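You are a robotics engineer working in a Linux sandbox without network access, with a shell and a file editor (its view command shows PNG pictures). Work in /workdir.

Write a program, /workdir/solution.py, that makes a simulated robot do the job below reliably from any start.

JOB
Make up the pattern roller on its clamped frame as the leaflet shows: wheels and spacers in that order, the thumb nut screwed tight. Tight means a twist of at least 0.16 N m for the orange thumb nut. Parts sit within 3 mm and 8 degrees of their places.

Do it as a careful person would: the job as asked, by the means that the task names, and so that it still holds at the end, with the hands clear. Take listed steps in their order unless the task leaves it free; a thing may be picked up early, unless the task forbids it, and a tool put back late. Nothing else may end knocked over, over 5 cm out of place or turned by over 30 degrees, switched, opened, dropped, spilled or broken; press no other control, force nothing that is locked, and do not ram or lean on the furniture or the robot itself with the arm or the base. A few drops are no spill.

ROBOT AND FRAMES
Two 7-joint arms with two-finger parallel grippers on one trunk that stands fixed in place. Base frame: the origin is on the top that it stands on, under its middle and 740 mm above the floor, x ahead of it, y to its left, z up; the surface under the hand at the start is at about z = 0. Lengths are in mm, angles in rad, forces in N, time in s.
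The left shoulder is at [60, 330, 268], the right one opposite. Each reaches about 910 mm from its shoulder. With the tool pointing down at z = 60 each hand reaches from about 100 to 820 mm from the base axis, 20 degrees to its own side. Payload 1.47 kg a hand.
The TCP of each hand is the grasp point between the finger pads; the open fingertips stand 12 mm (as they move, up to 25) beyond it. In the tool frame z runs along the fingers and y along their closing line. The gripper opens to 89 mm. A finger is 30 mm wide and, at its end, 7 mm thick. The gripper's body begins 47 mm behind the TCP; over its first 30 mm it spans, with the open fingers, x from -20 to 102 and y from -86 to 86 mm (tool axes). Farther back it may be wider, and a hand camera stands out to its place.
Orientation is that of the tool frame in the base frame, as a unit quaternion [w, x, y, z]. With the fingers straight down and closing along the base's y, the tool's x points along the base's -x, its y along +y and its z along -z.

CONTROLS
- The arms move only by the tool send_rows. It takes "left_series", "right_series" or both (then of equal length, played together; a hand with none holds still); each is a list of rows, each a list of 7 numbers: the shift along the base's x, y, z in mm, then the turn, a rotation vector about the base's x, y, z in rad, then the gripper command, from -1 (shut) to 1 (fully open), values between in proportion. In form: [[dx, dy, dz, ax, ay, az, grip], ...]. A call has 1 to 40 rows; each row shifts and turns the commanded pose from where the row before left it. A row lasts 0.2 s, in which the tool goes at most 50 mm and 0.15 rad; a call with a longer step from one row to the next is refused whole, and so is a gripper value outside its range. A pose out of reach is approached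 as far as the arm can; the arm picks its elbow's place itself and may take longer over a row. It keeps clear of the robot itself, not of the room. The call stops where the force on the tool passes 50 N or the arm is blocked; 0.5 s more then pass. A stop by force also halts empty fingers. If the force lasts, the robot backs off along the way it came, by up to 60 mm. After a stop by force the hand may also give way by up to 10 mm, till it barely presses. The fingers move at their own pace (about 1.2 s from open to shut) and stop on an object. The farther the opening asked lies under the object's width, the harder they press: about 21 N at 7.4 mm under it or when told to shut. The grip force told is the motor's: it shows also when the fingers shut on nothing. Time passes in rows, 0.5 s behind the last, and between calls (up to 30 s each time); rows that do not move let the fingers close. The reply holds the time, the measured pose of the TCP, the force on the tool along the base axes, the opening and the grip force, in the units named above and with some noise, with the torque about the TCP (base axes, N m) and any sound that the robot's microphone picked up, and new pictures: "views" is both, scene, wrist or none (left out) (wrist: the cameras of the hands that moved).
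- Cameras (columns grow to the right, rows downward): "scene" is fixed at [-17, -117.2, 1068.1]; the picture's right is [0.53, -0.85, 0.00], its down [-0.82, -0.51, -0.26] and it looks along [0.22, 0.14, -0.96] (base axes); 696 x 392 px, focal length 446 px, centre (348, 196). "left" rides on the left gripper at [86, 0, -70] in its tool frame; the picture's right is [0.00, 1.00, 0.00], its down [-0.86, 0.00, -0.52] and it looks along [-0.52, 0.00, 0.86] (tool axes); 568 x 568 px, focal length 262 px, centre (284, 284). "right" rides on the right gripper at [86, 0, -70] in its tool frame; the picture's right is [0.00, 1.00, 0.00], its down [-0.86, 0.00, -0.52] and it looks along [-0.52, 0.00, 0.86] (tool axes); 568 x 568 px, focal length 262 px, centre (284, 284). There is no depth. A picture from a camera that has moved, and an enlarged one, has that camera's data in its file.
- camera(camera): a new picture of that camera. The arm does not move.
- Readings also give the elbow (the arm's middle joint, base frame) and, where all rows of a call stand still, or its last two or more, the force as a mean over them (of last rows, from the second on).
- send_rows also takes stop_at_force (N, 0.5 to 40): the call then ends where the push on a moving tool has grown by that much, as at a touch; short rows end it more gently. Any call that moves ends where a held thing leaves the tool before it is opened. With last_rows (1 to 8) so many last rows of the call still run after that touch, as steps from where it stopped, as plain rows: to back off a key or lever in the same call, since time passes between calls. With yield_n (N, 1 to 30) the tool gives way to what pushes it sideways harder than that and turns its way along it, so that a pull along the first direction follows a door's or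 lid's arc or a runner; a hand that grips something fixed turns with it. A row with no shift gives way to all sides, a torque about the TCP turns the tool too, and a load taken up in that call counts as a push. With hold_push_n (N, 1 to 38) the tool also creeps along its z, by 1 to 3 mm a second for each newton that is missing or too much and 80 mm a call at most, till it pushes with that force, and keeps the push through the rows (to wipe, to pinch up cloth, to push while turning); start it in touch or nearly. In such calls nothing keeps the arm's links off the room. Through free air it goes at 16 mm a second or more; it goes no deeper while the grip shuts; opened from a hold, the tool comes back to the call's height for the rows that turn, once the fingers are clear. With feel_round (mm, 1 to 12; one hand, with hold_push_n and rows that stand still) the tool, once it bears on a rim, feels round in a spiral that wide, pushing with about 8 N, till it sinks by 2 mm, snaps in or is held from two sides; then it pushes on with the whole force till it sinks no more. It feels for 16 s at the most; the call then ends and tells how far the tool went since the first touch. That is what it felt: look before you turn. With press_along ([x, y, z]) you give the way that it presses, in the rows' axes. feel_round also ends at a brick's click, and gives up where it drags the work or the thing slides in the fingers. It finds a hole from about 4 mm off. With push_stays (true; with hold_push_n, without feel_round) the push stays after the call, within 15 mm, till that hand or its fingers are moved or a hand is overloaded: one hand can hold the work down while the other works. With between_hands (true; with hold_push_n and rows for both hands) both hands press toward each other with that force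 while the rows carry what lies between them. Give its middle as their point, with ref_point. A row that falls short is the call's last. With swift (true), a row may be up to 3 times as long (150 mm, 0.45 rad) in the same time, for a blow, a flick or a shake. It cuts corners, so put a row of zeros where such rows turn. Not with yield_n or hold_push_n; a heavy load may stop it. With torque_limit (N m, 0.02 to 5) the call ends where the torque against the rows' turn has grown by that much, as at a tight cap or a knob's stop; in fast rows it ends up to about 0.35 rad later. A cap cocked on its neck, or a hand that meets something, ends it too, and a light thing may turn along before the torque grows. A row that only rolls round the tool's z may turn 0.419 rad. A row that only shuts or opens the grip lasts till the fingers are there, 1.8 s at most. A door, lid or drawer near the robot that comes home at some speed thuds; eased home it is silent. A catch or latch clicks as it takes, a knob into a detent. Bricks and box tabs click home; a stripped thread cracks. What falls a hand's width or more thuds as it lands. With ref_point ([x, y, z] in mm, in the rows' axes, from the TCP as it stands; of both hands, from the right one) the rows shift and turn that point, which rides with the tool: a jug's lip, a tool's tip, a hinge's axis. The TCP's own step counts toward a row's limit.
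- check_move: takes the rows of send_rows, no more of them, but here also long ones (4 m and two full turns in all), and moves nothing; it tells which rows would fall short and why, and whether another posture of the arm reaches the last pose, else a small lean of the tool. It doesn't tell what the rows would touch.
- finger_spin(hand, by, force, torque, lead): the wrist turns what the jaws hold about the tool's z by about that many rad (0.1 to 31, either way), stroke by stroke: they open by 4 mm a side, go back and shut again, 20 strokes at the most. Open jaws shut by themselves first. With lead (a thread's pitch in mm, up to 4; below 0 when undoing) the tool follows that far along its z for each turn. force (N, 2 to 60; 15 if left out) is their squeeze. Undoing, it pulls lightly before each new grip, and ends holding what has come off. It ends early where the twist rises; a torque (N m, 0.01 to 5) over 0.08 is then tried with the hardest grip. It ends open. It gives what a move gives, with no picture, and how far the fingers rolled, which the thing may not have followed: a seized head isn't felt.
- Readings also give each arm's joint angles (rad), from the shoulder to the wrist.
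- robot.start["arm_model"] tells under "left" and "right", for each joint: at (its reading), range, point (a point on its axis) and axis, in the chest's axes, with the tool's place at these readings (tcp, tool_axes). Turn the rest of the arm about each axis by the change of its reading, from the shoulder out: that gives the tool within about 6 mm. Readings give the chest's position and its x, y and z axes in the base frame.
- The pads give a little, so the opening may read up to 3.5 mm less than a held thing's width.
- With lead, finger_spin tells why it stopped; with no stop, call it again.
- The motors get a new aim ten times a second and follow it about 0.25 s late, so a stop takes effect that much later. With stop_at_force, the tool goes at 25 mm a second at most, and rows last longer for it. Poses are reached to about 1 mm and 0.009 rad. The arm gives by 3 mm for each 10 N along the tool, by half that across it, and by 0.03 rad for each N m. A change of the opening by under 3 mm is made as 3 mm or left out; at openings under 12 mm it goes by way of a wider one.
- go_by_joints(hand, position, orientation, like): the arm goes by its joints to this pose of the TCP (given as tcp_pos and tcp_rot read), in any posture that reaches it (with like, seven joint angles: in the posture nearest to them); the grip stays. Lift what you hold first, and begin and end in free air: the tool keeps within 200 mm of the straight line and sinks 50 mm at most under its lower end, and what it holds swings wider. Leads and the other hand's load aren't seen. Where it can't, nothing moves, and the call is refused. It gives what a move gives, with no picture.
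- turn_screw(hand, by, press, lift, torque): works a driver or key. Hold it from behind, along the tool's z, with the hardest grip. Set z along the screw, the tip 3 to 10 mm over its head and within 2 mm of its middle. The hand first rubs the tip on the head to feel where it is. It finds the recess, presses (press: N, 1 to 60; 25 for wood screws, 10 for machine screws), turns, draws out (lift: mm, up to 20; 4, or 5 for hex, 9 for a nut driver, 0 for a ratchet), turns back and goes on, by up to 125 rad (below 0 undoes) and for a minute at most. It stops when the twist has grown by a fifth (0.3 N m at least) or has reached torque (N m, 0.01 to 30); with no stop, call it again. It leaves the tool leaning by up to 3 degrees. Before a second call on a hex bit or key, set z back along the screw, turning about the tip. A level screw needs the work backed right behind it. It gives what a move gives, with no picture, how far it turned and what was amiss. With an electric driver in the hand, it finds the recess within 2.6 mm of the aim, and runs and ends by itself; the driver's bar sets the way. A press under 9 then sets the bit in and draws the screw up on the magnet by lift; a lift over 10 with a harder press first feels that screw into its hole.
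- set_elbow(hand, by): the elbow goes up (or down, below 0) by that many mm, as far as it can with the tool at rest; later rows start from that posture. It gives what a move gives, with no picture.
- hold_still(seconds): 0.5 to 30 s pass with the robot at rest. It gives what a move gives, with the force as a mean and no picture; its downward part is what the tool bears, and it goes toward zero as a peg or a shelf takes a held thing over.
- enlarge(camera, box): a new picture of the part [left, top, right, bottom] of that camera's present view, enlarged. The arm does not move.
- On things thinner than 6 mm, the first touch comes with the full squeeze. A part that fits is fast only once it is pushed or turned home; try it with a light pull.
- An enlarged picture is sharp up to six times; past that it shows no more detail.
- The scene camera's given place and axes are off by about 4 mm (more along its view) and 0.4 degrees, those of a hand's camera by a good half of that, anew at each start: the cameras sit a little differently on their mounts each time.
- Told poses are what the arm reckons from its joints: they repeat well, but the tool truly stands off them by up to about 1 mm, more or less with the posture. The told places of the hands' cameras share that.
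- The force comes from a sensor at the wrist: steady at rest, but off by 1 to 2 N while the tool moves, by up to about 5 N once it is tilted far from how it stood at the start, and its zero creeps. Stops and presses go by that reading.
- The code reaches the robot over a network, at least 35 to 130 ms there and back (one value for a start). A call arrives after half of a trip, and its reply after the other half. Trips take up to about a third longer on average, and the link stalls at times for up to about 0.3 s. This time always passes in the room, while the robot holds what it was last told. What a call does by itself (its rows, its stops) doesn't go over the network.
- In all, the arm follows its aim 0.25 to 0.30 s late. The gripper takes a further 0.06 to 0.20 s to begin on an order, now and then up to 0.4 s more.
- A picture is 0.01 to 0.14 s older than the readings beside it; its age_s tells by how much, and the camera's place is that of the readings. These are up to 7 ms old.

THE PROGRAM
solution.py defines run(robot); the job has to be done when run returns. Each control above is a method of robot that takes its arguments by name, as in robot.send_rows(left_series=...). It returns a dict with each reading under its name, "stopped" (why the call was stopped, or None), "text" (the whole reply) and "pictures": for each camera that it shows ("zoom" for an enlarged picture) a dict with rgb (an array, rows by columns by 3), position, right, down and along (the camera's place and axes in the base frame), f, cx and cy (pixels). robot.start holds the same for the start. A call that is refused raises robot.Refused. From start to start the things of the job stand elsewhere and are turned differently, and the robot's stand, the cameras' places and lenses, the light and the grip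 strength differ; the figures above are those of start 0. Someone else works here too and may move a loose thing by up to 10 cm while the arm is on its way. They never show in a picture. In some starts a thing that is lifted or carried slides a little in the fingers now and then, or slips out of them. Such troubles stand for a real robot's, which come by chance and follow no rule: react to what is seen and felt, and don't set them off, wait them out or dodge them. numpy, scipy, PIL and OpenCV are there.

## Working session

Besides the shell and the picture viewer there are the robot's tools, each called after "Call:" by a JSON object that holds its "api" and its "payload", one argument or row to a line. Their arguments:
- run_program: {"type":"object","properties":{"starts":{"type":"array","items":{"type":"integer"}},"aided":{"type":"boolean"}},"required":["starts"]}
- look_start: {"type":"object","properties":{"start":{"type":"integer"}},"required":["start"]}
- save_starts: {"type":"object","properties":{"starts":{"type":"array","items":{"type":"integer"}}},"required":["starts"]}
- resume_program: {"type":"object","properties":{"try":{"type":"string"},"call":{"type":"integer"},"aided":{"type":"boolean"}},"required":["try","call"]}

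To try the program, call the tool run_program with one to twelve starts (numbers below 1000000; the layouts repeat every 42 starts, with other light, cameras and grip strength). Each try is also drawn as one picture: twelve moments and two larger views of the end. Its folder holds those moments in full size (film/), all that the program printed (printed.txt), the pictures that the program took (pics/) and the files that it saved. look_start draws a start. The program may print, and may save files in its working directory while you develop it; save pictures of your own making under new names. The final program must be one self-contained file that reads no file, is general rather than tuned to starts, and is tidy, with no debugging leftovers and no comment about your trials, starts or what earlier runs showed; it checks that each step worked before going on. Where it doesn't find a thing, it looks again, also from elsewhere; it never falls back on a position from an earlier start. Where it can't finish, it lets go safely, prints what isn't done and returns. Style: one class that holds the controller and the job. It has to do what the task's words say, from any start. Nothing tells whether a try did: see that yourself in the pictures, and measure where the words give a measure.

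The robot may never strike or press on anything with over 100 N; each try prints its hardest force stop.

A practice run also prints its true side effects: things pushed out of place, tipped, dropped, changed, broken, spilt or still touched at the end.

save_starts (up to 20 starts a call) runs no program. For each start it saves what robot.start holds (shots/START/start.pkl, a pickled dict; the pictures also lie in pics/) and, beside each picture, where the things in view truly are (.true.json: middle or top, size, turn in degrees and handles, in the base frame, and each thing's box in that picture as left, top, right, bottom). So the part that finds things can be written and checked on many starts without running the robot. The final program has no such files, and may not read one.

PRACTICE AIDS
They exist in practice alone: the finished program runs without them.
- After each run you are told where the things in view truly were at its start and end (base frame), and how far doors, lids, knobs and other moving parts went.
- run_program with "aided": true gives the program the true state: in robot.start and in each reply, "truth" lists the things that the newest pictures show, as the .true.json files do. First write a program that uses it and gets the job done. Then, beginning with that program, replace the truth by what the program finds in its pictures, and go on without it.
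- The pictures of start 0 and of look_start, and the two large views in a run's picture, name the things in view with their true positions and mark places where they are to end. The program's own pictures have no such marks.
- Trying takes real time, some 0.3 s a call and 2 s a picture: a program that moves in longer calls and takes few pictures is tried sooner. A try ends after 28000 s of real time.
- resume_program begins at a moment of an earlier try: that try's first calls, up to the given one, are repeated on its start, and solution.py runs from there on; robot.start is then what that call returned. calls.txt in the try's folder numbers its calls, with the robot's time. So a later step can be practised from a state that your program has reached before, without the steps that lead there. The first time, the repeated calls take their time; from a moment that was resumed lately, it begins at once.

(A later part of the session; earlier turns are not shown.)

```bash
cd /workdir; sed -n 420,770p solution.py
```

```text
            self.suspect(self.position(hand))
            raise RuntimeError(f"the {load.kind} part slipped out of the fingers")

    def route(self, hand, goal, margin, leeway):
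        """Postures that lead to goal by free, straight joint moves; None if none are found.

        The arm keeps the margin all the way, except near an end that has less room itself, and
        the hazard to its load stays within leeway of that at the ends.
        """
        ends = np.array([self.posture(hand), goal])
        setting = (self.opening(hand), self.obstacles(), self.load[hand])
        at_ends = self.clearance(hand, ends, *setting)
        allowed = self.hazard(hand, ends).max() + leeway

        def free(postures):
            away = np.maximum(np.abs(postures[:, None] - ends) @ LEVERS - 150, 0)
            wanted = np.minimum(margin, (at_ends - 2 + away * margin / 400).min(1))
            return (self.clearance(hand, postures, *setting) >= wanted) & (self.hazard(hand, postures) < allowed)

        def advance(one, two):
            postures = np.linspace(one, two, 2 + int(np.abs(two - one) @ LEVERS / (margin + 8)))
            for first in range(1, len(postures), 24):
                clear = free(postures[first:first + 24])
                if not clear.all():
                    return postures[max(first + np.argmin(clear) - 2, 0)]
            return two

        def passable(one, two):
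            return free(np.linspace(one, two, 12)).all() and advance(one, two) is two

        if passable(*ends):
            return [goal]
        nodes = self.waypoints(hand, ends)
        nodes = nodes[free(nodes)]
        way = self.shortest_way(hand, np.vstack([ends, nodes]), passable)
        if way is None:
            nodes = self.explore(hand, ends, advance)
            way = None if nodes is None else self.shortest_way(hand, np.vstack([ends, nodes]), passable, True)
        return way

    def hazard(self, hand, postures):
        """By how much a hand's load is high, tilted or near the table's edge in postures."""
        if self.load[hand] is None:
            return np.zeros(len(postures))
        origins, axes = self.links(hand, postures)
        lean = np.arccos(np.clip(-axes[:, 7, 2] @ self.turned(1, -self.load[hand].tilt)[:, 2], -1, 1))
        return (np.maximum(origins[:, 7, 2] - 220, 0) + 250 * lean
                + 2 * np.maximum(140 - self.table_margin(origins[:, 7]), 0))

    def waypoints(self, hand, ends):
        """Postures through which a route between two postures may well lead."""
        shares = np.clip(self.random.uniform(-0.2, 1.2, (100, 1)), 0, 1)
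        between = ends[0] + shares * (ends[1] - ends[0])
        origins, axes = self.links(hand, between)
        outward = np.einsum("nji,nj->ni", axes[:, 7] * (-1, -1, 1), (origins[:, 7] - origins[:, 0]) * (1, 1, 0))
        swings = between[:, 6] - np.pi + np.arctan2(outward[:, 1], outward[:, 0])
        shifts = self.random.uniform((-1, -1, 0), 1, (100, 3)) * self.random.uniform(0, (140, 140, 260), (100, 3))
        raised = self.solve(hand, origins[:, 7] + shifts, axes[:, 7], swings)
        upright = between + self.random.uniform(0, 1, (100, 1)) * (PARKED - between) * (0, 1, 1, 1, 1, 1, 0)
        nodes = np.vstack([raised, self.random.normal(upright[:40], 0.15), *self.trail[hand][-16:]])
        limits = self.arm[hand].limits
        return np.clip(nodes[np.isfinite(nodes[:, 0])], limits[:, 0] + 0.1, limits[:, 1] - 0.1)

    def explore(self, hand, ends, advance):
        """Grow trees of free moves from both ends till they meet; the postures on that way, or None."""
        limits = self.arm[hand].limits + (0.1, -0.1)
        trees = [Record(nodes=[end], parents=[None]) for end in ends]

        def grow(tree, aim, stride):
            lengths = np.linalg.norm((tree.nodes - aim) * LEVERS, axis=1)
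            near = tree.nodes[np.argmin(lengths)]
            step = aim if lengths.min() < stride else near + (aim - near) * stride / lengths.min()
            reached = advance(near, step)
            if np.array_equal(reached, near):
                return None
            tree.nodes.append(reached)
            tree.parents.append(np.argmin(lengths))
            return reached

        def branch(tree, index):
            return [] if index == 0 else branch(tree, tree.parents[index]) + [tree.nodes[index]]

        for _ in range(1200):
            one, other = trees if self.random.uniform() < 0.5 else trees[::-1]
            around = one.nodes[self.random.integers(len(one.nodes))]
            aim = around + self.random.normal(0, self.random.choice((60, 200, 600)), 7) / LEVERS
            reached = grow(one, np.clip(aim, *limits.T), 300)
            if reached is not None and grow(other, reached, np.inf) is reached:
                first, second = (branch(tree, len(tree.nodes) - 1) for tree in trees)
                return first + second[-2::-1]
        return None

    def shortest_way(self, hand, nodes, passable, chained=False):
        """The shortest free way from the first of these postures to the second, or None.

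        chained tells that the others, in their order, are known to be such a way.
        """
        hazards = self.hazard(hand, nodes)
        costs = np.linalg.norm((nodes[:, None] - nodes) * LEVERS, axis=-1) + 150 + 2 * (hazards[:, None] + hazards)
        chain = [0, *range(2, len(nodes)), 1] * chained
        passed = set(zip(chain, chain[1:]))
        for _ in range(len(nodes) ** 2 if chained else 100):
            lengths, before = dijkstra(costs, indices=0, return_predecessors=True)
            if not np.isfinite(lengths[1]):
                break
            way = [1]
            while way[0] != 0:
                way.insert(0, before[way[0]])
            for one, two in zip(way, way[1:]):
                if (one, two) not in passed and not passable(nodes[one], nodes[two]):
                    costs[one, two] = costs[two, one] = np.inf
                    break
                passed.add((one, two))
            else:
                return list(nodes[way[1:]])
        return None

    def travel(self, hand, goal):
        """Bring an arm to a posture through free air."""
        for margin, leeway in ((22, 90), (15, 200), (22, np.inf), (14, np.inf), (8, np.inf), (4, np.inf), (1, np.inf)):
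            way = self.route(hand, goal, margin, leeway)
            if way is not None and all(self.swing_to(hand, posture) for posture in way):
                self.trail[hand] += way
                return
        raise RuntimeError(f"the {hand} arm found no free way")

    def swing_to(self, hand, goal):
        """A straight joint move, made in short hops so that the arm keeps to it."""
        start = self.posture(hand)
        length = np.abs((goal - start) * (1, 1, 1, 1, 1, 1, 0.4)).max()
        if length < 0.01:
            return True
        origins, axes = self.links(hand, goal)
        if length < 0.75:
            try:
                reply = self.call("go_by_joints", hand=hand, position=origins[0, 7].tolist(),
                                  orientation=np.roll(Rotation.from_matrix(axes[0, 7]).as_quat(), 1).tolist(),
                                  like=(goal * self.arm[hand].sense).tolist())
                self.check_load(hand)
                return not reply["stopped"] and self.stands_in(hand, goal)
            except self.robot.Refused:
                if length < 0.15:
                    return False
        return self.swing_to(hand, (start + goal) / 2) and self.swing_to(hand, goal)

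    def stands_in(self, hand, posture):
        """Whether no part of an arm is far from where it would be in a posture."""
        middles = self.body(hand, [self.posture(hand), posture], FULL_OPENING)[0]
        return np.linalg.norm(middles[0] - middles[1], axis=-1).max() < 60

    def park(self, hand):
        """Raise an arm out of the other one's way."""
        if not self.stands_in(hand, self.rest[hand]):
            self.travel(hand, self.rest[hand])

    def bring(self, hand, posture, opening=None):
        """Bring an arm to a posture, with the other one parked."""
        self.park(self.partner(hand))
        if opening is not None:
            self.set_opening(hand, opening)
        self.travel(hand, posture)

    # ------------------------------------------------------------------ choosing postures

    def choose_rest(self, hand):
        """The raised posture in which an arm waits: turned outwards, off the walls and the axle."""
        turns, leans = (grid.ravel() for grid in np.meshgrid(np.arange(-2.0, 2.01, 0.2), (0.0, 0.2, 0.4)))
        postures = PARKED + np.outer(turns, np.eye(7)[0]) + np.outer(leans, np.eye(7)[1])
        room = self.clearance(hand, postures, FULL_OPENING, self.fixtures(), other=PARKED)
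        outwards = 0.4 * np.sign(self.arm[hand].shoulder[1])
        merit = np.minimum(room, 28) - 8 * np.abs(turns - outwards) - 20 * leans
        if self.frame is not None:
            middles, radii, link = self.body(hand, postures, FULL_OPENING)
            aside = self.apart(middles, self.frame) - radii
            merit += 0.3 * np.minimum(aside[:, link == 2].min(1), 140)
        return postures[np.argmax(merit)]

    @staticmethod
    def crowding(free, room):
        """The cost of paths with so much clearance at their points; the first point needs more."""
        least = np.minimum(free.min(1), free[:, 0] - 8)
        return np.where(least > -3, 3 * np.maximum(1 - least / room, 0) ** 2, np.inf)

    def choose(self, hand, paths, axes, costs, opening, solids, room=12.0):
        """The best of several straight tool paths, with the postures along it; None if none will do.

        paths holds a few points for each candidate, axes its tool axes and costs what speaks
        against it.  Less than room round the arm costs extra.
        """
        swings = (0, 0.3, -0.3, 0.6, -0.6, 0.9, -0.9, 1.3, -1.3, 1.7, -1.7, 2.2, -2.2)
        crowded = self.crowding(self.hand_room(paths, axes, opening, solids), room)
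        index, swing, branch = (grid.ravel() for grid in np.meshgrid(
            np.flatnonzero(np.isfinite(crowded + costs)), swings, (1, -1)))
        reached = np.isfinite(self.solve(hand, paths[index, -1], axes[index], swing, branch)[:, 0])
        index, swing, branch = index[reached], swing[reached], branch[reached]
        postures = self.solve(hand, paths[index], axes[index, None], swing[:, None], branch[:, None])
        limits = self.arm[hand].limits
        slack = np.minimum(postures - limits[:, 0], limits[:, 1] - postures).min(1)
        costs = (costs[index] + 0.5 * np.abs(swing) + 0.5 * (branch < 0) + 2 * np.maximum(0.35 - slack, 0).sum(1)
                 + 3 * np.maximum(0.8 - postures[..., 3], 0).max(1) + np.ptp(postures, axis=1).max(1) ** 2
                 + 0.05 * np.abs(postures[:, 0] - self.posture(hand)).sum(1))
        bounds = costs + crowded[index]
        order = np.argsort(bounds)[:min(np.isfinite(bounds).sum(), 2400)]
        other, best = self.rest[self.partner(hand)], None
        for first in range(0, len(order), 40):
            batch = order[first:first + 40]
            if best is not None and bounds[batch[0]] > best.cost:
                break
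            free = self.clearance(hand, postures[batch].reshape(-1, 7), opening, solids, at_work=True, other=other)
            totals = costs[batch] + self.crowding(free.reshape(len(batch), -1), room)
            pick = batch[np.argmin(totals)]
            if totals.min() < (np.inf if best is None else best.cost):
                best = Record(hand=hand, cost=totals.min(), index=index[pick], axes=axes[index[pick]],
                              path=paths[index[pick]], postures=postures[pick], opening=opening)
        return best

    def tilt_in_hand(self, part, axes):
        """By how much a tool with these axes is tilted against one that takes a part squarely."""
        tilt = np.arctan2(axes[..., 0] @ part.up, -axes[..., 2] @ part.up) - np.mean(TILTS)
        return np.mean(TILTS) + (self.wrapped(tilt) if part.kind == "nut" else self.wrapped(2 * tilt) / 2)

    def grasps(self, part, plain):
        """Ways of taking a part: plain ones from straight above, or slanted ones.

        For each: the tool's axes, the part's middle in these axes, the way from the grasp back
        to where the approach begins, and what speaks against it.
        """
        (radius, height), rise = SIZE[part.kind], self.rise(part.kind, part.up[2])
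        top = rise + height / 2 * abs(part.up[2])
        if plain:
            heading = np.arange(48) * np.pi / 24
            tilt, lean, side, slant = np.zeros((4, len(heading)))
            gap, length = tilt + (4.5 if part.kind == "nut" else 2.5), tilt + 65
        else:
            heading, tilt, lean, side, slant, gap, length = self.random.uniform(
                (0, TILTS[0], -0.3, -12, -1, -4, 20), (2 * np.pi, TILTS[1], 0.3, 12, 2, top - 6, 150), (9000, 7)).T
            lean = np.sign(lean) * np.maximum(np.abs(lean) - 0.1, 0)
            slant, gap, length = np.clip(slant, 0, 1), np.maximum(gap, 2.5), np.maximum(length, 60)
            if abs(part.up[2]) < 1:
                heading, lean = np.arctan2(part.up[1], part.up[0]) + np.pi * (heading > np.pi), 0 * lean
        axes = self.pointing(heading, tilt) @ self.turned(0, lean)
        up = axes[:, 2]
        crossing = gap + FINGER_HALF_WIDTH * np.abs(up[:, 0]) + side * up[:, 0] + (radius + 12) * np.abs(up[:, 1])
        middles = np.outer(side, (1, 0, 0)) + self.finger_reach(2 * radius) * UP + (rise - crossing)[:, None] * up
        depth = top - crossing - radius * np.abs(up[:, 1])
        back = length[:, None] * (np.outer(1 - slant, UP) - slant[:, None] * axes[:, :, 2])
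        held = self.tilt_in_hand(part, axes)
        costs = (np.abs(tilt) + 5 * np.abs(lean) + 0.3 * np.maximum(8 - depth, 0) + 0.002 * length
                 + 4 * np.maximum(np.abs(held - np.clip(held, *TILTS)) - 0.3, 0))
        sight = np.einsum("nji,nj->ni", axes, -back) + middles - LENS
        usable = ((depth > 4) & (np.abs(middles[:, 0]) < FINGER_HALF_WIDTH)
                  & (np.abs(np.arctan2(-sight[:, 0], sight[:, 2]) - 0.4) < 0.45))
        return axes[usable], middles[usable], back[usable], costs[usable]

    def lay_downs(self, load):
        """Ways of putting a held part down as nearly flat as may be, told as grasps are."""
        best = np.clip(load.tilt, *TILTS)
        heading, tilt = np.tile(np.arange(24) * np.pi / 12, 3), best * np.repeat((1, 0.85, 0.7), 24)
        axes = self.pointing(heading, tilt)
        up = axes[:, 2]
        tip = self.finger_reach(2 * SIZE[load.kind][0]) * UP
        rise = np.maximum(self.rise(load.kind, np.cos(load.tilt - tilt)),
                          2 + FINGER_HALF_WIDTH * np.abs(up[:, 0]) + up @ (load.middle - tip))
        return axes, load.middle - rise[:, None] * up, np.tile(65 * UP, (len(up), 1)), 5 * np.abs(tilt - best)

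    def plan_reach(self, hand, place, grasps, opening, solids):
        """The best of these grasps for a hand at a place."""
        axes, points, back, costs = grasps
        ends = place - np.einsum("nij,nj->ni", axes, points)
        paths = ends[:, None] + back[:, None] * np.array([[1.0], [0.7], [0.4], [0.15], [0.0]])
        for failed in self.failures:
            if failed.hand == hand and np.linalg.norm(failed.place - place) < 15:
                costs = costs + 6 * np.exp(-np.sum((axes - failed.axes) ** 2, (1, 2)) / 0.2)
        near = [solid for solid in solids if self.distances(place[None], [solid])[0] < 700]
        plan = self.choose(hand, paths, axes, costs, opening, near)
        if plan is not None:
            plan.place = place
        return plan

    def plan_grasp(self, part, slanted_too=True):
        """The best way to take a part; plain, with a hand that reaches the axle, if possible."""
        solids = self.obstacles(part)
        ways = [(True, 26, 0.0), (True, 14, 0.8)] * bool(part.up[2] == 1) + [(False, 14, RELAY_COST)] * slanted_too
        best = None
        for plain, spare, extra in ways:
            if best is not None and best.total < extra + 0.4:
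                break
            grasps = self.grasps(part, plain)
            for hand in HANDS:
                plan = self.plan_reach(hand, part.middle, grasps, 2 * SIZE[part.kind][0] + spare, solids)
                if plan is not None:
                    plan.part, plan.up, plan.direct = part, part.up, plain and hand in self.stations
                    plan.total = plan.cost + (extra + self.stations[hand].cost if plan.direct else RELAY_COST)
                    best = plan if best is None or plan.total < best.total else best
        return best

    def plan_stations(self):
        """For each hand that can work at the axle, its best posture there."""
        headings = np.arange(24) * np.pi / 12
        heights = AXLE_TOP + np.array([65, 20, -PALM + 12])
        paths = np.tile(np.array([*self.frame[:2], 0]) + np.outer(heights, UP), (len(headings), 1, 1))
        plans = [self.choose(hand, paths, self.pointing(headings), 0 * headings, 70.0, self.fixtures(), 25.0)
                 for hand in HANDS]
        plans = [plan for plan in plans if plan is not None]
        if not plans:
            raise RuntimeError("neither hand reaches the axle")
        least = min(plan.cost for plan in plans)
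        return {plan.hand: Record(postures=plan.postures, axes=plan.axes, cost=plan.cost - least, foot=None)
                for plan in plans if plan.cost < least + 2}

    def plan_relay(self, hand):
        """How to set the held part down at a free place from which it can be taken plainly."""
        load = self.load[hand]
        solids = self.obstacles()
        room = self.distances(self.spots[:, None] + np.outer((15, 150, 300), UP), solids + self.pedestals()).min(1)
        strain = {name: np.abs(self.apart(self.spots, self.arm[name].shoulder) - 450) for name in HANDS}
        onwards = np.min([strain[name] + 50 * station.cost for name, station in self.stations.items()], 0)
        costs = (3 * np.maximum(110 - room, 0) + np.maximum(strain[hand], 120) + np.maximum(onwards, 120)
                 + 300 * self.unseen + 2 * np.maximum(140 - self.spots[:, 0], 0)
                 + 0.2 * self.apart(self.spots, self.frame))
        costs[(room < 45) | (self.table_margin(self.spots) < 70)] = np.inf
        for failed in self.failures:
            costs += 500 * (self.apart(self.spots, failed.place) < 60)
        best, least = None, 6.0
        for rank in range(14):
            spot = self.spots[np.argmin(costs)]
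            if np.isinf(costs.min()) or least < 1 + 0.3 * rank:
                break
            costs[self.apart(self.spots, spot) < 70] = np.inf
            plan = self.plan_reach(hand, spot, self.lay_downs(load), 2 * SIZE[load.kind][0] + 14, solids)
            if plan is not None and plan.cost < least:
                onward = self.plan_grasp(self.lying_at(load.kind, spot, 0.0), False)
                if onward is not None and onward.direct and onward.total < min(RELAY_COST - 0.3, least - plan.cost):
                    best, least = plan, plan.cost + onward.total
        if best is None:
            raise RuntimeError("there is no free place to set a part down")
        return best

    def table_margin(self, points):
        """How far inside the table's edges points lie."""
        local = (points @ self.turned(2, self.table.yaw))[..., :2]
        return np.minimum(local - self.table.low, self.table.high - local).min(-1)

    # ------------------------------------------------------------------ pictures

    def view_of(self, picture, camera):
        """A picture with its camera's pose, corrected by what is known of the mount."""
        axes = np.array([picture["right"], picture["down"], picture["along"]], float).T
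        view = Record(camera=camera, rgb=picture["rgb"], f=picture["f"], masks=None,
                      centre=np.array([picture["cx"], picture["cy"]]) - 0.5,
                      half=np.array(picture["rgb"].shape[1::-1]) / 2,
```

```bash
cd /workdir; sed -n 1080,1599p solution.py | head -c 29500
```

```text
        def outline(turns):
            return lines @ self.turned(2, self.frame[2] + turns).swapaxes(2, 3) + [*self.frame[:2], 0]

        turn, score = self.fit_outline(view, outline, np.array([0.08]), np.array([*self.frame[:2], 0]))
        if score > 0.25:
            self.frame[2] += turn[0]

    # ------------------------------------------------------------------ looking round

    def survey(self):
        """Find the frame, the leaflet and the parts; tell the order in which the wheels go on."""
        self.views = [self.view_of(picture, camera) for camera, picture in self.robot.start["pictures"].items()]
        self.find_fixtures()
        for hand in HANDS:
            self.park(hand)
        self.views += [self.look(camera) for camera in self.mount]
        for _ in range(10):
            before = self.frame
            self.find_fixtures()
            if self.table is None:
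                points = self.spots
                weights = np.prod([1 - 0.8 * self.coverage(view, points) for view in self.views], 0)
            elif len(self.views) < 7 or before is None or np.linalg.norm((self.frame - before) * (1, 1, 150)) > 15:
                points, weights = self.placed(self.frame, (68, 0, 30) + self.ring(24) * (150, 80, 0)), np.ones(24)
            elif self.read_order() is None:
                points = self.placed(self.leaflet, self.on_sheet(WHEEL_PICTURES) - (0, 15, 0))
                weights = self.random.uniform(size=len(points))
            else:
                break
            self.views.append(self.look_at(points, weights))
        else:
            raise RuntimeError("the frame and the leaflet's steps could not be made out")
        self.spots = self.spots[self.table_margin(self.spots) > 0]
        self.unseen = np.ones(len(self.spots))
        for view in self.views:
            self.note_parts(view)
        return self.read_order()

    def find_fixtures(self):
        """Fit the frame, the leaflet and the table to all the survey's pictures so far."""
        for camera in self.mount:
            self.learn_table_colour(camera)
        fits = (self.find_frame(), self.find_leaflet())
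        self.frame, self.leaflet = (pose if score > 0.33 else None for pose, score in fits)
        self.table = None if self.frame is None or self.leaflet is None else self.find_table()
        self.rest = {hand: self.choose_rest(hand) for hand in HANDS}

    def coverage(self, view, points):
        """For each point, the chance that a small thing there would be noticed in a view."""
        grain = np.linalg.norm(points - view.position, axis=-1) / view.f
        return self.in_sight(view, points, self.fixtures()) * np.clip(1.3 - grain / 3.5, 0, 0.97)

    def look_at(self, points, weights):
        """Bring a hand's camera to where it shows the most of some weighted points, and look."""
        points = points[self.random.choice(len(points), 400, p=weights / weights.sum())]
        lowest = 250 if self.table is not None else SHEET_HEIGHT + 50
        choices = []
        for hand in HANDS:
            heading, tilt, distance, swing = self.random.uniform(
                (0, -0.3, 180, -0.6), (2 * np.pi, 1.0, 520, 0.6), (len(points), 4)).T
            axes = self.pointing(heading, tilt)
            places = points - distance[:, None] * (axes @ (-0.2, 0, 1)) - axes @ (70, 0, 0)
            postures = self.solve(hand, places, axes, swing)
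            postures = postures[np.isfinite(postures[:, 0]) & (places[:, 2] > lowest)]
            free = self.clearance(hand, postures, self.opening(hand), self.fixtures(), self.load[hand],
                                  other=self.rest[self.partner(hand)])
            choices += [(self.coverage(self.view_from(hand, posture), points).mean()
                         * np.exp(-0.02 * np.abs(posture - self.posture(hand)).sum()), hand, posture)
                        for posture in postures[free > 35]]
        if not choices:
            raise RuntimeError("there is no room to look from")
        _, hand, posture = max(choices, key=lambda choice: choice[0])
        self.bring(hand, posture)
        return self.look(hand)

    def search(self, kinds, looks):
        """Look over the table until parts of these kinds are known; tell whether they are."""
        def known():
            return all(sum(part.kind == kind for part in self.parts) >= kinds.count(kind) for kind in kinds)

        for camera in [*self.mount] + [None] * looks:
            if not known():
                self.note_parts(self.look(camera) if camera else self.look_at(self.spots + 10 * UP, self.unseen + 1e-4))
        return known()

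    def suspect(self, place):
        """Take the table as unseen again, above all round a place."""
        self.unseen = np.maximum(self.unseen, 0.05 + np.exp(-(self.apart(self.spots, place) / 180) ** 2))

    # ------------------------------------------------------------------ the loose parts

    @staticmethod
    def lying_at(kind, place, error):
        """A part that lies flat on a place, known to within an error."""
        return Record(kind=kind, middle=place + SIZE[kind][1] / 2 * UP, up=UP, error=error)

    def silhouette(self, view, kind, middle, extra=0.0):
        """The outline in pixels that a part has when it lies flat with its middle at a point."""
        radius, height = SIZE[kind]
        rims = middle + np.vstack([(radius + extra) * self.ring(16) + side * height / 2 * UP for side in (-1, 1)])
        return cv2.convexHull(self.project(view, rims).astype(np.float32))

    def blobs(self, view, colour):
        """The compact patches of a colour in a picture: their outlines, areas and middles."""
        mask = cv2.morphologyEx(self.masks(view)[colour].astype(np.uint8), cv2.MORPH_CLOSE, np.ones((3, 3)))
        for contour in cv2.findContours(mask, cv2.RETR_EXTERNAL, cv2.CHAIN_APPROX_SIMPLE)[0]:
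            corners = contour + np.array([(0.5, 0), (0, 0.5), (-0.5, 0), (0, -0.5)])
            outline = cv2.convexHull(corners.reshape(-1, 2).astype(np.float32))
            moments = cv2.moments(outline)
            if 25 < moments["m00"] < 2.5 * cv2.contourArea(contour):
                yield outline, moments["m00"], np.array([moments["m10"], moments["m01"]]) / moments["m00"]

    def as_part(self, view, kind, blob, solids):
        """A patch of colour as a part, if size and shape agree; one that fell may look otherwise."""
        (radius, height), (outline, area, pixel) = SIZE[kind], blob
        floors, enough = ((0, BOARD_TOP), 0.35) if kind in self.fallen else ((0,), 0.5)
        for floor in floors:
            middle = self.at_height(view, pixel, floor + height / 2)
            distance = np.linalg.norm(middle - view.position)
            if distance > 4 * view.f or self.table_margin(middle) < 0:
                return None
            expected = self.silhouette(view, kind, middle)
            shared = cv2.intersectConvexConvex(outline, expected)[0]
            match = shared / (area + cv2.contourArea(expected) - shared)
            if (match > enough and self.in_sight(view, middle + height / 2 * UP, solids)[0]
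                    and self.distances(middle[None], solids + self.pedestals())[0] > 0):
                return Record(kind=kind, middle=middle, up=UP, error=2 + 0.012 * distance + 1.5 * radius * (1 - match))
        return None

    def spot_parts(self, view):
        """The loose parts that a picture shows, but for places where closer looks found none."""
        solids = self.fixtures()
        found = [self.as_part(view, kind, blob, solids)
                 for kind, colour in (*zip(SIZE, SIZE), ("spacer", "black"), ("spacer", "grey"))
                 for blob in self.blobs(view, colour)]
        found = [part for part in found if part is not None
                 and sum(np.linalg.norm(miss - part.middle) < 20 for miss in self.misses) < 2]
        found.sort(key=lambda part: part.error)
        return [part for rank, part in enumerate(found)
                if all(np.linalg.norm(other.middle - part.middle) > 18 for other in found[:rank])]

    def is_gone(self, view, part):
        """Whether a picture clearly shows that a part is not where it was."""
        region = np.zeros(view.rgb.shape[:2], np.uint8)
        if self.coverage(view, part.middle + (SIZE[part.kind][0] + part.error) * self.ring(8)).min() < 0.5:
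            return False
        cv2.fillConvexPoly(region, self.silhouette(view, part.kind, part.middle, part.error).astype(np.int32), 1)
        coloured = self.masks(view)[part.kind][region > 0].sum()
        return coloured < 0.25 * cv2.contourArea(self.silhouette(view, part.kind, part.middle))

    def note_parts(self, view):
        """Bring the list of loose parts up to date with a picture."""
        found, kept = self.spot_parts(view), []
        for part in sorted(self.parts, key=lambda part: part.error):
            apart = [np.linalg.norm(other.middle - part.middle) - other.error - part.error
                     if other.kind == part.kind else np.inf for other in found]
            if min(apart, default=np.inf) < SIZE[part.kind][0]:
                again = found.pop(np.argmin(apart))
                if again.error < part.error or min(apart) > 0:
                    part.middle, part.up, part.error = again.middle, again.up, again.error
            elif self.is_gone(view, part):
                self.suspect(part.middle)
                continue
            kept.append(part)
        self.parts = kept + found
        self.unseen *= 1 - self.coverage(view, self.spots + 10 * UP)

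    # ------------------------------------------------------------------ the axle

    def learn_axle(self, hand):
        """Find the axle's tip, and how the camera sits on the hand, by rolling the hand over it."""
        station = self.stations[hand]
        self.set_opening(hand, 70)
        self.bring(hand, station.postures[0])
        tip, spread, sightings = np.array([*self.frame[:2], AXLE_TOP]), 14.0, []
        for posture in self.outlooks(hand):
            self.travel(hand, posture)
            view = self.close_up(hand, tip, 12 + spread)
            found, score = self.find_tip(view, tip, spread)
            if score > 0.35:
                sightings.append((view, self.project(view, found)))
                tip, spread = found, 8.0
        if len(sightings) < 3:
            raise RuntimeError("the axle's tip is not to be seen")

        def misfits(values):
            errors = [values[2:5] / 3, values[5:] / 0.005]
            for view, pixel in sightings:
                view.position, view.axes = self.corrected(view, values[2:])
                errors.append((self.at_height(view, pixel, AXLE_TOP)[:2] - values[:2]) / 0.2)
            return np.hstack(errors)

        fit = least_squares(misfits, np.hstack([tip[:2], np.zeros(6)]), loss="soft_l1", x_scale=[1] * 5 + [0.01] * 3)
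        self.mount[hand], self.frame[:2], station.foot = fit.x[2:], fit.x[:2], np.append(fit.x[:2], 0)
        self.refine_frame(self.look(hand))

    def roll_range(self, hand, postures, most, room):
        """How far, up to most, the hand can roll back and forth from postures and keep this room."""
        ends = []
        for rolls in (np.linspace(0, -most, 13), np.linspace(0, most, 13)):
            rolled = (np.atleast_2d(postures)[:, None] + np.outer(rolls, ROLL)).reshape(-1, 7)
            free = self.clearance(hand, rolled, self.opening(hand), self.fixtures()) > room
            free &= np.abs(rolled[:, 6]) < self.arm[hand].limits[6, 1] - 0.15
            ends.append(rolls[np.argmin(np.append(free.reshape(-1, 13).all(0)[1:], False))])
        return ends

    def outlooks(self, hand):
        """Postures over the axle at two heights, rolled as widely as there is room for."""
        high, low = self.stations[hand].postures[:2]
        one, other = np.outer(self.roll_range(hand, (high, low), 1.5, 10), ROLL)
        middle = (one + other) / 2
        return [high + middle, high + one, low + one, low + middle, low + other, high + other]

    def height_on_axle(self, hand, kind, expected):
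        """How high a part's underside is on the axle; None unless it shows there, about as expected."""
        radius, height = SIZE[kind]
        middle, high = self.stations[hand].foot + (expected + height / 2) * UP, self.stations[hand].postures[0]
        self.bring(hand, high)
        for roll in (0, *self.roll_range(hand, high, 1.5, 10)):
            self.travel(hand, high + roll * ROLL)
            fit = self.find_part(self.close_up(hand, middle, radius + 10), kind, middle, UP, (0.8, 1.5, 8, 0, 0))
            if fit.score > 0.36:
                return fit.middle[2] - height / 2
        return None

    # ------------------------------------------------------------------ taking parts

    def fetch(self, kind):
        """Take a part of this kind so that it can go on the axle; tell which hand has it."""
        for hand in HANDS:
            if self.load[hand] is not None:
                self.set_down(hand)
        self.search(self.sequence[len(self.stack):], 6)
        for _ in range(10):
            plan = self.next_grasp(kind)
            if plan.direct and self.stations[plan.hand].foot is None:
                self.learn_axle(plan.hand)
            if self.pick(plan):
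                if plan.direct:
                    return plan.hand
                self.set_down(plan.hand)
        raise RuntimeError(f"the {kind} part could not be taken")

    def next_grasp(self, kind):
        """A plan for taking a part of this kind; those that the growing stack would hem in go first."""
        for _ in range(5):
            if not self.search([kind], 12):
                self.misses.clear()
                raise RuntimeError(f"no {kind} part is to be found")
            for part in sorted(self.parts, key=lambda part: self.apart(part.middle, self.frame)):
                if part.kind == kind:
                    plan = self.plan_grasp(part)
                    if plan is not None:
                        return plan
                    self.discard(part)
        raise RuntimeError(f"neither hand can get at the {kind} part")

    def forget(self, part):
        self.parts = [other for other in self.parts if other is not part]

    def discard(self, part):
        """Give up a supposed part, so that it is looked for anew."""
        self.forget(part)
        self.suspect(part.middle)
        self.misses.append(part.middle)

    def measure(self, hand, part):
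        """Find a part's exact place with the camera above it; False if it is not there."""
        self.note_parts(self.look(hand))
        if not any(other is part for other in self.parts):
            return False
        (radius, height), spread = SIZE[part.kind], min(part.error, 12) + 3
        view = self.close_up(hand, part.middle, radius + spread + 3)
        flat = self.at_height(view, self.project(view, part.middle), height / 2)
        fit = self.find_part(view, part.kind, flat, UP, (spread, spread, 0, 0, 0))
        if fit.score < 0.5 or part.kind in self.fallen:
            other = self.find_fallen(view, part)
            fit = other if other.score > fit.score + 0.05 else fit
        if fit.score < 0.42:
            self.discard(part)
            return False
        part.middle, part.up, part.error = fit.middle, fit.up, 3.0
        return True

    def begin(self, plan, opening=None):
        """Bring a hand to the start of a planned path; remember the plan if there is no way there."""
        try:
            self.bring(plan.hand, plan.postures[0], opening)
        except RuntimeError:
            self.failures.append(plan)
            raise

    def pick(self, plan):
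        """Take a part as planned; False if it lies otherwise than was thought."""
        hand, part = plan.hand, plan.part

        def room(shift):
            return self.hand_room(plan.path + shift, plan.axes, plan.opening, self.obstacles(part)).min()

        needed = min(room(0.0), 4) - 2
        self.begin(plan, plan.opening)
        if not self.measure(hand, part):
            self.failures.append(plan)
            return False
        shift = part.middle - plan.place
        turned = abs(part.up @ plan.up) < 0.98 or (plan.direct and part.up[2] < 1)
        if turned or np.linalg.norm(shift) > 20 or room(shift) < needed:
            return False
        if all(self.glide(hand, point + shift, plan.axes, 5.0) for point in plan.path[2:]):
            middle = (part.middle - self.position(hand)) @ plan.axes * (1, 0, 1)
            self.set_opening(hand, 0)
            if abs(self.opening(hand) - 2 * SIZE[part.kind][0] + 1) < 4:
                self.forget(part)
                self.load[hand] = Record(kind=part.kind, middle=middle, tilt=self.tilt_in_hand(part, plan.axes))
            else:
                self.set_opening(hand, plan.opening)
        if self.load[hand] is None:
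            self.failures.append(plan)
            part.error = 10.0
        self.glide(hand, plan.path[0] + shift, plan.axes, 15.0)
        return self.load[hand] is not None

    def inspect_load(self, hand):
        """Find how the part sits in the fingers; False if that cannot be made out."""
        load, position, axes = self.load[hand], self.position(hand), self.axes(hand)
        middle, up = position + axes @ load.middle, axes @ self.turned(1, -load.tilt) @ -UP
        view = self.close_up(hand, middle, SIZE[load.kind][0] + 12)
        for spread in ((4, 2, 4, 0.12, 0), (12, 2, 12, 0.5, 0)):
            fit = self.find_part(view, load.kind, middle, up, spread)
            if fit.score > 0.52:
                shift = (fit.middle - middle) @ axes * (1, 0, 1)
                tilt = np.arctan2(fit.up @ axes[:, 0], -fit.up @ axes[:, 2]) - load.tilt
                trust = 0.5 if np.linalg.norm(shift) < 2.5 and abs(tilt) < 0.05 else 1.0
                load.middle, load.tilt = load.middle + trust * shift, load.tilt + trust * tilt
                return True
        return False

    def set_down(self, hand):
        """Put the held part on a free place of the table."""
        plan, kind = self.plan_relay(hand), self.load[hand].kind
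        self.begin(plan)
        if self.glide(hand, plan.path[-1] + 12 * UP, plan.axes, 4.0):
            self.glide(hand, plan.path[-1] - 3 * UP, plan.axes, 3.0)
        self.load[hand] = None
        self.set_opening(hand, plan.opening)
        self.parts.append(self.lying_at(kind, plan.place, 15.0))
        self.glide(hand, plan.path[0], plan.axes, 15.0)

    # ------------------------------------------------------------------ building the roller

    def load_foot(self, hand):
        """The middle of the underside of a part that is held upright."""
        load = self.load[hand]
        return self.position(hand) + self.axes(hand) @ load.middle - SIZE[load.kind][1] / 2 * UP

    def lower_load(self, hand, height, guard=8.0):
        """Move the load, upright on the axle's line, till its underside is at a height."""
        station, load = self.stations[hand], self.load[hand]
        axes = station.axes @ self.turned(1, load.tilt)
        return self.glide(hand, station.foot + (height + SIZE[load.kind][1] / 2) * UP - axes @ load.middle, axes, guard)

    def slip_on(self, hand):
        """Bring the held part's hole down over the axle's tip; tell whether it went on."""
        station, load = self.stations[hand], self.load[hand]
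        depth = 3.5 if load.kind == "nut" else 8.0
        self.bring(hand, station.postures[0])
        for _ in range(3):
            if not self.inspect_load(hand) or abs(load.tilt) > 0.15 or abs(load.middle[0]) > 10:
                return False
            if all(self.lower_load(hand, AXLE_TOP + height) for height in (22, 11, 4)):
                self.lower_load(hand, AXLE_TOP - 10, 4.0 if load.kind == "nut" else 9.0)
                if self.load_foot(hand)[2] > AXLE_TOP - 8:
                    self.rows(hand, np.zeros((5, 6)), hold_push_n=7, feel_round=5, press_along=[0, 0, -1])
                if self.load_foot(hand)[2] < AXLE_TOP - depth:
                    return True
            self.glide(hand, self.position(hand) + 30 * UP, guard=15.0)
        return False

    def let_down(self, hand):
        """Carry the threaded part as far down the axle as the hand goes, and let go."""
        load, position = self.load[hand], self.position(hand)
        lowest = max(self.stack_top() - 2 + position[2] - self.load_foot(hand)[2], AXLE_TOP - PALM + 4)
        self.glide(hand, np.append(position[:2], min(lowest, position[2])), guard=8.0)
        self.load[hand] = None
        self.set_opening(hand, 2 * SIZE[load.kind][0] + 20)

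    def start_nut(self, hand):
        """Give the nut on the axle's tip a first turn, so that its thread takes, and let go."""
        _, ahead = self.roll_range(hand, self.posture(hand), 1.0, 5)
        step = np.array([0, 0, -PITCH / (2 * np.pi), 0, 0, -1]) * max(ahead, 0.1) / 8
        self.rows(hand, [step] * 8, torque_limit=0.12, ref_point=(self.load_foot(hand) - self.position(hand)).tolist())
        self.load[hand] = None
        self.set_opening(hand, NUT_OPENING)

    def leave_axle(self, hand):
        """Draw a hand that is at the axle straight up and off it."""
        position = self.position(hand)
        if self.apart(position, self.frame) < 30 and position[2] < AXLE_TOP + 60:
            self.glide(hand, np.append(position[:2], AXLE_TOP + 65), guard=15.0)

    def shows_on_axle(self, kind):
        """Whether the next part is seen on the axle at its height, by the nearer hand that knows the axle."""
        expected, allowed = (AXLE_TOP - 7, 7) if kind == "nut" else (self.stack_top(), 6)
        hand = min((hand for hand, station in self.stations.items() if station.foot is not None),
                   key=lambda hand: self.apart(self.position(hand), self.frame))
        height = self.height_on_axle(hand, kind, expected)
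        return height is not None and abs(height - expected) < allowed

    def add(self, kind):
        """Put a part on the axle and see that it is there."""
        for _ in range(8):
            try:
                hand = self.fetch(kind)
                if self.slip_on(hand):
                    (self.start_nut if kind == "nut" else self.let_down)(hand)
                    self.leave_axle(hand)
            except RuntimeError as trouble:
                print(f"Trouble: {trouble}.")
                self.back_off()
            if not any(self.load.values()):
                if self.shows_on_axle(kind):
                    return
                self.suspect(self.frame)
            self.fallen.add(kind)
        raise RuntimeError(f"the {kind} part could not be put on the axle")

    def tighten(self):
        """Run the nut down its thread, and see and feel that it is tight."""
        hand = max(self.stations, key=self.spinning_room)
        station, seat, twist = self.stations[hand], AXLE_TOP - THREAD_LENGTH, 0.0
        if station.foot is None:
            self.learn_axle(hand)
        for _ in range(5):
            height = self.height_on_axle(hand, "nut", seat + 3)
            if height is None:
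                self.add("nut")
                continue
            if twist > 1.2 * TIGHT and height < seat + 2.5:
                print(f"The nut took a twist of {twist:.2f} N m.")
                return
            self.bring(hand, station.postures[0], NUT_OPENING)
            if self.glide(hand, station.foot + (height + 27) * UP, station.axes, 5.0):
                twist = self.feel_twist(hand) if self.spin_nut(hand) else 0.0
            self.set_opening(hand, NUT_OPENING)
            self.leave_axle(hand)
        raise RuntimeError("the nut did not get tight")

    def spinning_room(self, hand):
        """The least room, up to what is ample, that a hand has while it rolls over the axle."""
        station = self.stations[hand]
        rolls = np.linspace(min(station.postures[1, 6], -0.3), 2.8, 25) - station.postures[1, 6]
        room = self.clearance(hand, station.postures[1] + np.outer(rolls, ROLL), NUT_OPENING, self.fixtures(),
                              other=self.rest[self.partner(hand)])
        return min(room.min(), 8) - station.cost

    def spin_nut(self, hand):
        """Spin the nut between the open fingers down the thread; tell whether something stopped it."""
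        left = 2 * np.pi * (THREAD_LENGTH - 3) / PITCH
        for _ in range(12):
            reply = self.call("finger_spin", hand=hand, by=float(np.clip(left, 1, 31)), lead=PITCH, torque=1.4 * TIGHT)
            left -= reply["fingers rolled"]
            if reply["stopped"] or left < 1:
                break
        return bool(reply["stopped"])

    def feel_twist(self, hand):
        """Grip the nut and urge it on in small steps; tell the twist that it withstands."""
        unloaded, twist = self.state[hand + "_ft_torque"][2], 0.0
        self.set_opening(hand, 0)
        for _ in range(40):
            if twist < 1.3 * TIGHT:
                self.rows(hand, [(0, 0, 0, 0, 0, -0.015), np.zeros(6), np.zeros(6)])
                twist = max(twist, self.state[hand + "_ft_torque"][2] - unloaded)
        return twist

    def back_off(self):
        """After a mishap: open empty fingers and get clear of the axle."""
        for hand in HANDS:
            if self.load[hand] is None and self.opening(hand) < 40:
                self.set_opening(hand, 45)
            if self.frame is not None:
                self.leave_axle(hand)

    def withdraw(self):
        """Put down what is still held and raise both arms clear of the work."""
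        steps = [self.back_off]
        steps += [partial(self.set_down, hand) for hand in HANDS if self.load[hand] is not None]
        for step in steps + [partial(self.park, hand) for hand in HANDS]:
            try:
                step()
            except (RuntimeError, self.robot.Refused) as trouble:
                print(f"Trouble while withdrawing: {trouble}.")

    def build(self):
        """The job from first to last."""
        order = self.survey()
        self.sequence = [kind for wheel in order for kind in (wheel, "spacer")][:-1] + ["nut"]
        self.search(self.sequence, 6)
        self.stations = self.plan_stations()
        self.learn_axle(min(self.stations, key=lambda hand: self.stations[hand].cost))
        for kind in self.sequence[:-1]:
            self.add(kind)
            self.stack.append(kind)
        self.add("nut")
        self.tighten()

    def run(self):
        """Do the job; whatever goes wrong, end with empty hands that are clear of the work."""
        try:
            self.build()
            print(f"Done: the axle holds {', '.join(self.stack)} and the tight nut.")
        except Exception as trouble:
            print(f"Not done: {trouble}.  The axle holds {', '.join(self.stack) or 'nothing'}; "
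                  "the nut is not known to be tight.")
        self.withdraw()


def run(robot):
    RollerJob(robot).run()
```

```bash
cd /workdir/dev; cat t30.py; echo ------; cat ed.py; echo -----; cat mk.py; echo ----; cat trace.py; echo ----; cat sm.py; nproc
```

```text
# carry statistics over all layouts
from t28 import *
seed=int(sys.argv[1]);R=[]
STAGES=((22, 90), (15, 200), (22, np.inf), (14, np.inf), (8, np.inf), (4, np.inf), (1, np.inf))
for s in range(int(sys.argv[2]),42,2):
    t0=time.time();j=setup(s,np.random.default_rng(s+seed) if seed else None);o=f'{s}'
    def go(h,q,tag):
        global o
        j.q[j.partner(h)]=j.rest[j.partner(h)]
        if j.load[h] is not None:
            for n,m in enumerate(STAGES):
                way=j.route(h,q,*m)
                if way is not None: break
            W=np.array([j.q[h]]+way);P=np.vstack([np.linspace(a,b,2+int(np.linalg.norm((a-b)*LEVERS)/20)) for a,b in zip(W,W[1:])])
            org,ax=j.links(h,P);up=ax[:,7]@j.turned(1,-j.load[h].tilt)@-UP
            lean=np.arccos(np.clip(up[:,2],-1,1));z=org[:,7,2]
            R.append((n,len(way),len(P),lean.mean(),lean.max(),z.mean(),z.max(),j.table_margin(org[:,7]).min(),j.stations[h].postures[0] is q if h in j.stations else 0))
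            if n or lean.max()>0.4: o+=f' [{tag} {n} {lean.max():.2f} {z.max():.0f}]'
            j.trail[h]+=way
        j.q[h]=q
    for k in 'green spacer red spacer blue spacer yellow nut'.split():
        P=sorted([p for p in j.parts if p.kind==k],key=lambda p:np.linalg.norm(p.middle[:2]-j.frame[:2]))
        if P:
            p=j.plan_grasp(P[0])
            if p is None: o+=f' NOPLAN {k} {P[0].middle}'
            else:
                h=p.hand;j.w[h]=p.opening;go(h,p.postures[0],k+' to');j.forget(P[0])
                j.load[h]=Record(kind=k,middle=(P[0].middle-p.path[-1])@p.axes,tilt=j.tilt_in_hand(P[0],p.axes));j.w[h]=2*SIZE[k][0]
                try: go(h,j.stations[h].postures[0] if p.direct else j.plan_relay(h).postures[0],k+('' if p.direct else ' relay'))
                except RuntimeError: o+=f' NORELAY {k}'
                j.load[h]=None
        j.stack+=[k]*(k!='nut')
    print(o,round(time.time()-t0),flush=True)
R=np.array(R,float);print('stage hops len lean leanmax z zmax edge');print(np.percentile(R,(10,50,75,90,97,100),axis=0));print(R.mean(0))
------
def edit(p,*pairs):
    p='/workdir/'+p
    s=open(p).read()
    for a,b in pairs:
        assert s.count(a)==1,(p,a,s.count(a))
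        s=s.replace(a,b)
    open(p,'w').write(s)
def between(p,a,b,new):
    p='/workdir/'+p
    s=open(p).read();i=s.index(a);j=s.index(b,i+1) if b else len(s)
    open(p,'w').write(s[:i]+new+s[j:])
-----
import glob,sys
def source(): return ''.join(open(f).read()+('\n' if i and not open(f).read().endswith('\n\n') and f!=sorted(glob.glob('/workdir/src/[0-9]*.py'))[-1] else '') for i,f in enumerate(sorted(glob.glob('/workdir/src/[0-9]*.py'))))
if __name__=='__main__':
    s=source()
    for extra in sys.argv[1:]: s+='\n\n'+open(f'/workdir/dev/{extra}.py').read()
    compile(s,'solution.py','exec')
    open('/workdir/solution.py','w').write(s)
    print(len(s.splitlines()),'lines')
----
import time, pickle
np.set_printoptions(precision=2,suppress=True,linewidth=200)
LOG=open('log.txt','w')
def log(*a):
    print(*a,file=LOG,flush=True)
_call=RollerJob.call
def call(self,control,**k):
    self.ncall=getattr(self,'ncall',0)+1
    try: r=_call(self,control,**k)
    except self.robot.Refused as e:
        log(self.ncall,control,'REFUSED',e);raise
    h=k.get('hand') or ('left' if 'left_series' in k else 'right' if 'right_series' in k else None)
    extra={a:b for a,b in r.items() if a not in('text','pictures','truth','chest position','chest axes','t') and not a.startswith(('left_','right_')) and 'joints allow' not in a and b is not None}
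    opts={a:b for a,b in k.items() if not a.endswith('series') and a not in('hand','position','orientation','like')}
    if h and 'left_tcp_pos' in r:
        aim=np.sum(k[h+'_series'],0)[[0,1,2,5]] if h+'_series' in k else ''
        dq=round(np.abs(np.array(k['like'])-r[h+'_joint angles']).max(),2) if 'like' in k else ''
        log(self.ncall,r['t'],control,h[0],opts,aim,dq,'->',self.position(h),'F',r[h+'_force'],'Tz',r[h+'_ft_torque'][2],'w',r[h+'_gripper_width'],r[h+'_grip_force'],str(extra)[:400] if extra else '')
    else:
        self.npic=getattr(self,'npic',0)+1
        log(self.ncall,control,opts,str(extra)[:200] if extra else '')
    if 'truth' in r:
        self.truth=r['truth'];seen=self.__dict__.setdefault('seen',{})
        for t in self.truth:
            if 'spacer' in t['name']: continue
            c=np.array(t['centre']);old=seen.get(t['name'],c);seen[t['name']]=c
            if np.linalg.norm(c-old)>4 and abs(c[2]-old[2])<2: log('## MOVED',t['name'],old,c)
    return r
RollerJob.call=call
def wrap(name,show=lambda r,s,a:r):
    f=getattr(RollerJob,name)
    def g(self,*a,**k):
        t=time.process_time()
        try: r=f(self,*a,**k)
        except Exception as e:
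            log('##',name,'RAISED',repr(e));raise
        log('##',name,[x for x in a if isinstance(x,str)] or [x.kind for x in a if hasattr(x,'kind')],show(r,self,a),f'{time.process_time()-t:.1f}s')
        return r
    setattr(RollerJob,name,g)
def showplan(p,*_): return None if p is None else f"{p.hand} cost {p.cost:.1f} {getattr(p,'direct','')} at {p.place} tilt {np.arcsin(p.axes[2,0]):.2f} lean {np.arcsin(p.axes[2,1]):.2f} head {np.arctan2(p.axes[1,0],p.axes[0,0]):.2f} open {p.opening} q {p.postures[0]}"
def truths(s,kind):
    return [(t['centre'],t['tilt']) for t in getattr(s,'truth',[]) if {'black':'spacer','orange':'nut'}.get(t['name'].split()[0],t['name'].split()[0])==kind]
wrap('plan_grasp',showplan);wrap('plan_relay',showplan);wrap('find_tip');wrap('pick');wrap('slip_on');wrap('height_on_axle');wrap('spin_nut');wrap('feel_twist');wrap('spinning_room');wrap('roll_range');wrap('look_at',lambda *a:'')
wrap('route',lambda r,*_:r and len(r))
wrap('find_part',lambda r,s,a:(r.middle,r.up,round(float(r.score),2),'guess',a[2],truths(s,a[1])))
_ff=RollerJob.find_fallen
def ff(self,*a):
    global LOG
    keep=LOG;LOG=open('/dev/null','w')
    try: return _ff(self,*a)
    finally: LOG=keep
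RollerJob.find_fallen=ff
wrap('find_fallen',lambda r,s,a:(r.middle,r.up,round(float(r.score),2),'guess',a[1].middle,truths(s,a[1].kind)))
wrap('find_frame');wrap('find_leaflet');wrap('refine_frame',lambda r,s,a:s.frame);wrap('survey')
wrap('inspect_load',lambda r,s,a:(r,s.load[a[0]]))
wrap('note_parts',lambda r,s,a:(a[0].camera,' '.join(f'{p.kind}({p.middle[0]:.0f},{p.middle[1]:.0f})~{p.error:.0f}' for p in s.parts),round(s.unseen.sum())))
wrap('learn_axle',lambda r,s,a:(s.stations[a[0]].foot,s.mount[a[0]][:3],s.mount[a[0]][3:]*1000))
def checkpoint(name):
    f=getattr(RollerJob,name)
    def g(self,*a,**k):
        d={x:y for x,y in self.__dict__.items() if x not in('robot','state')}
        d['views']=[]
        d['lens']={h:Record(**{**v.__dict__,'rgb':None}) for h,v in d['lens'].items()}
        pickle.dump(d,open(f'state_{getattr(self,"ncall",0)}.pkl','wb'));log('== checkpoint',getattr(self,'ncall',0),name,a)
        return f(self,*a,**k)
    setattr(RollerJob,name,g)
_build=RollerJob.build
def build(self):
    try: _build(self)
    except Exception:
        import traceback;log(traceback.format_exc());raise
RollerJob.build=build
checkpoint('add');checkpoint('tighten')
def restore(robot,path):
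    j=RollerJob.__new__(RollerJob);j.__dict__.update(pickle.load(open(path,'rb')));j.robot=robot;j.state=robot.start
    return j
----
import sys,re,glob,numpy as np
for pat in sys.argv[1:]:
  for d in sorted(glob.glob(f'/workdir/runs/{pat}*')):
    print('=====',d.split('/')[-1]);n=0;routes=0
    for l in open(d+'/log.txt'):
        l=re.sub(r' +',' ',l.replace('array','').replace('np.float64','')).strip()
        m=re.match(r'(\d+) ',l)
        if m: n=int(m.group(1))
        show=False
        f=re.search(r' F \[([^\]]*)\]',l)
        if f and np.linalg.norm(eval(f.group(1)))>8: show=True
        if any(k in l for k in('RAISED','out of reach','feel_round','sound','pick [] False','] False','(False')) : show=True
        if 'feel_round' in l and 'sank' in l: show=False
        pass
        if l.startswith('## route') and 'None' in l: routes+=1
        if 'height_on_axle' in l and 'None' in l: show=True
        if 'stopped' in l and not any(k in l for k in("'stop_at_force': 9.0","'stop_at_force': 8.0} [ 0. 0. -",'twist at the wrist',"'stop_at_force': 4.0","'stop_at_force': 3.0",'feel_round')): show=True
        if l.startswith('## find_part'):
            s=re.search(r'\), ([\d.]+), .guess',l)
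            if s and float(s.group(1))<0.46: show=True
        if show: print(n,l.replace("'stop_at_force'",'g').replace("'stopped': 'stopped in",'').replace('the force on the tool changed by as much as was asked; the commanded pose now lies on','F').replace("hand out of reach, approached as far as the arm can",'SHORT')[:230])
    print('calls',n,'failed routes',routes)
2
```

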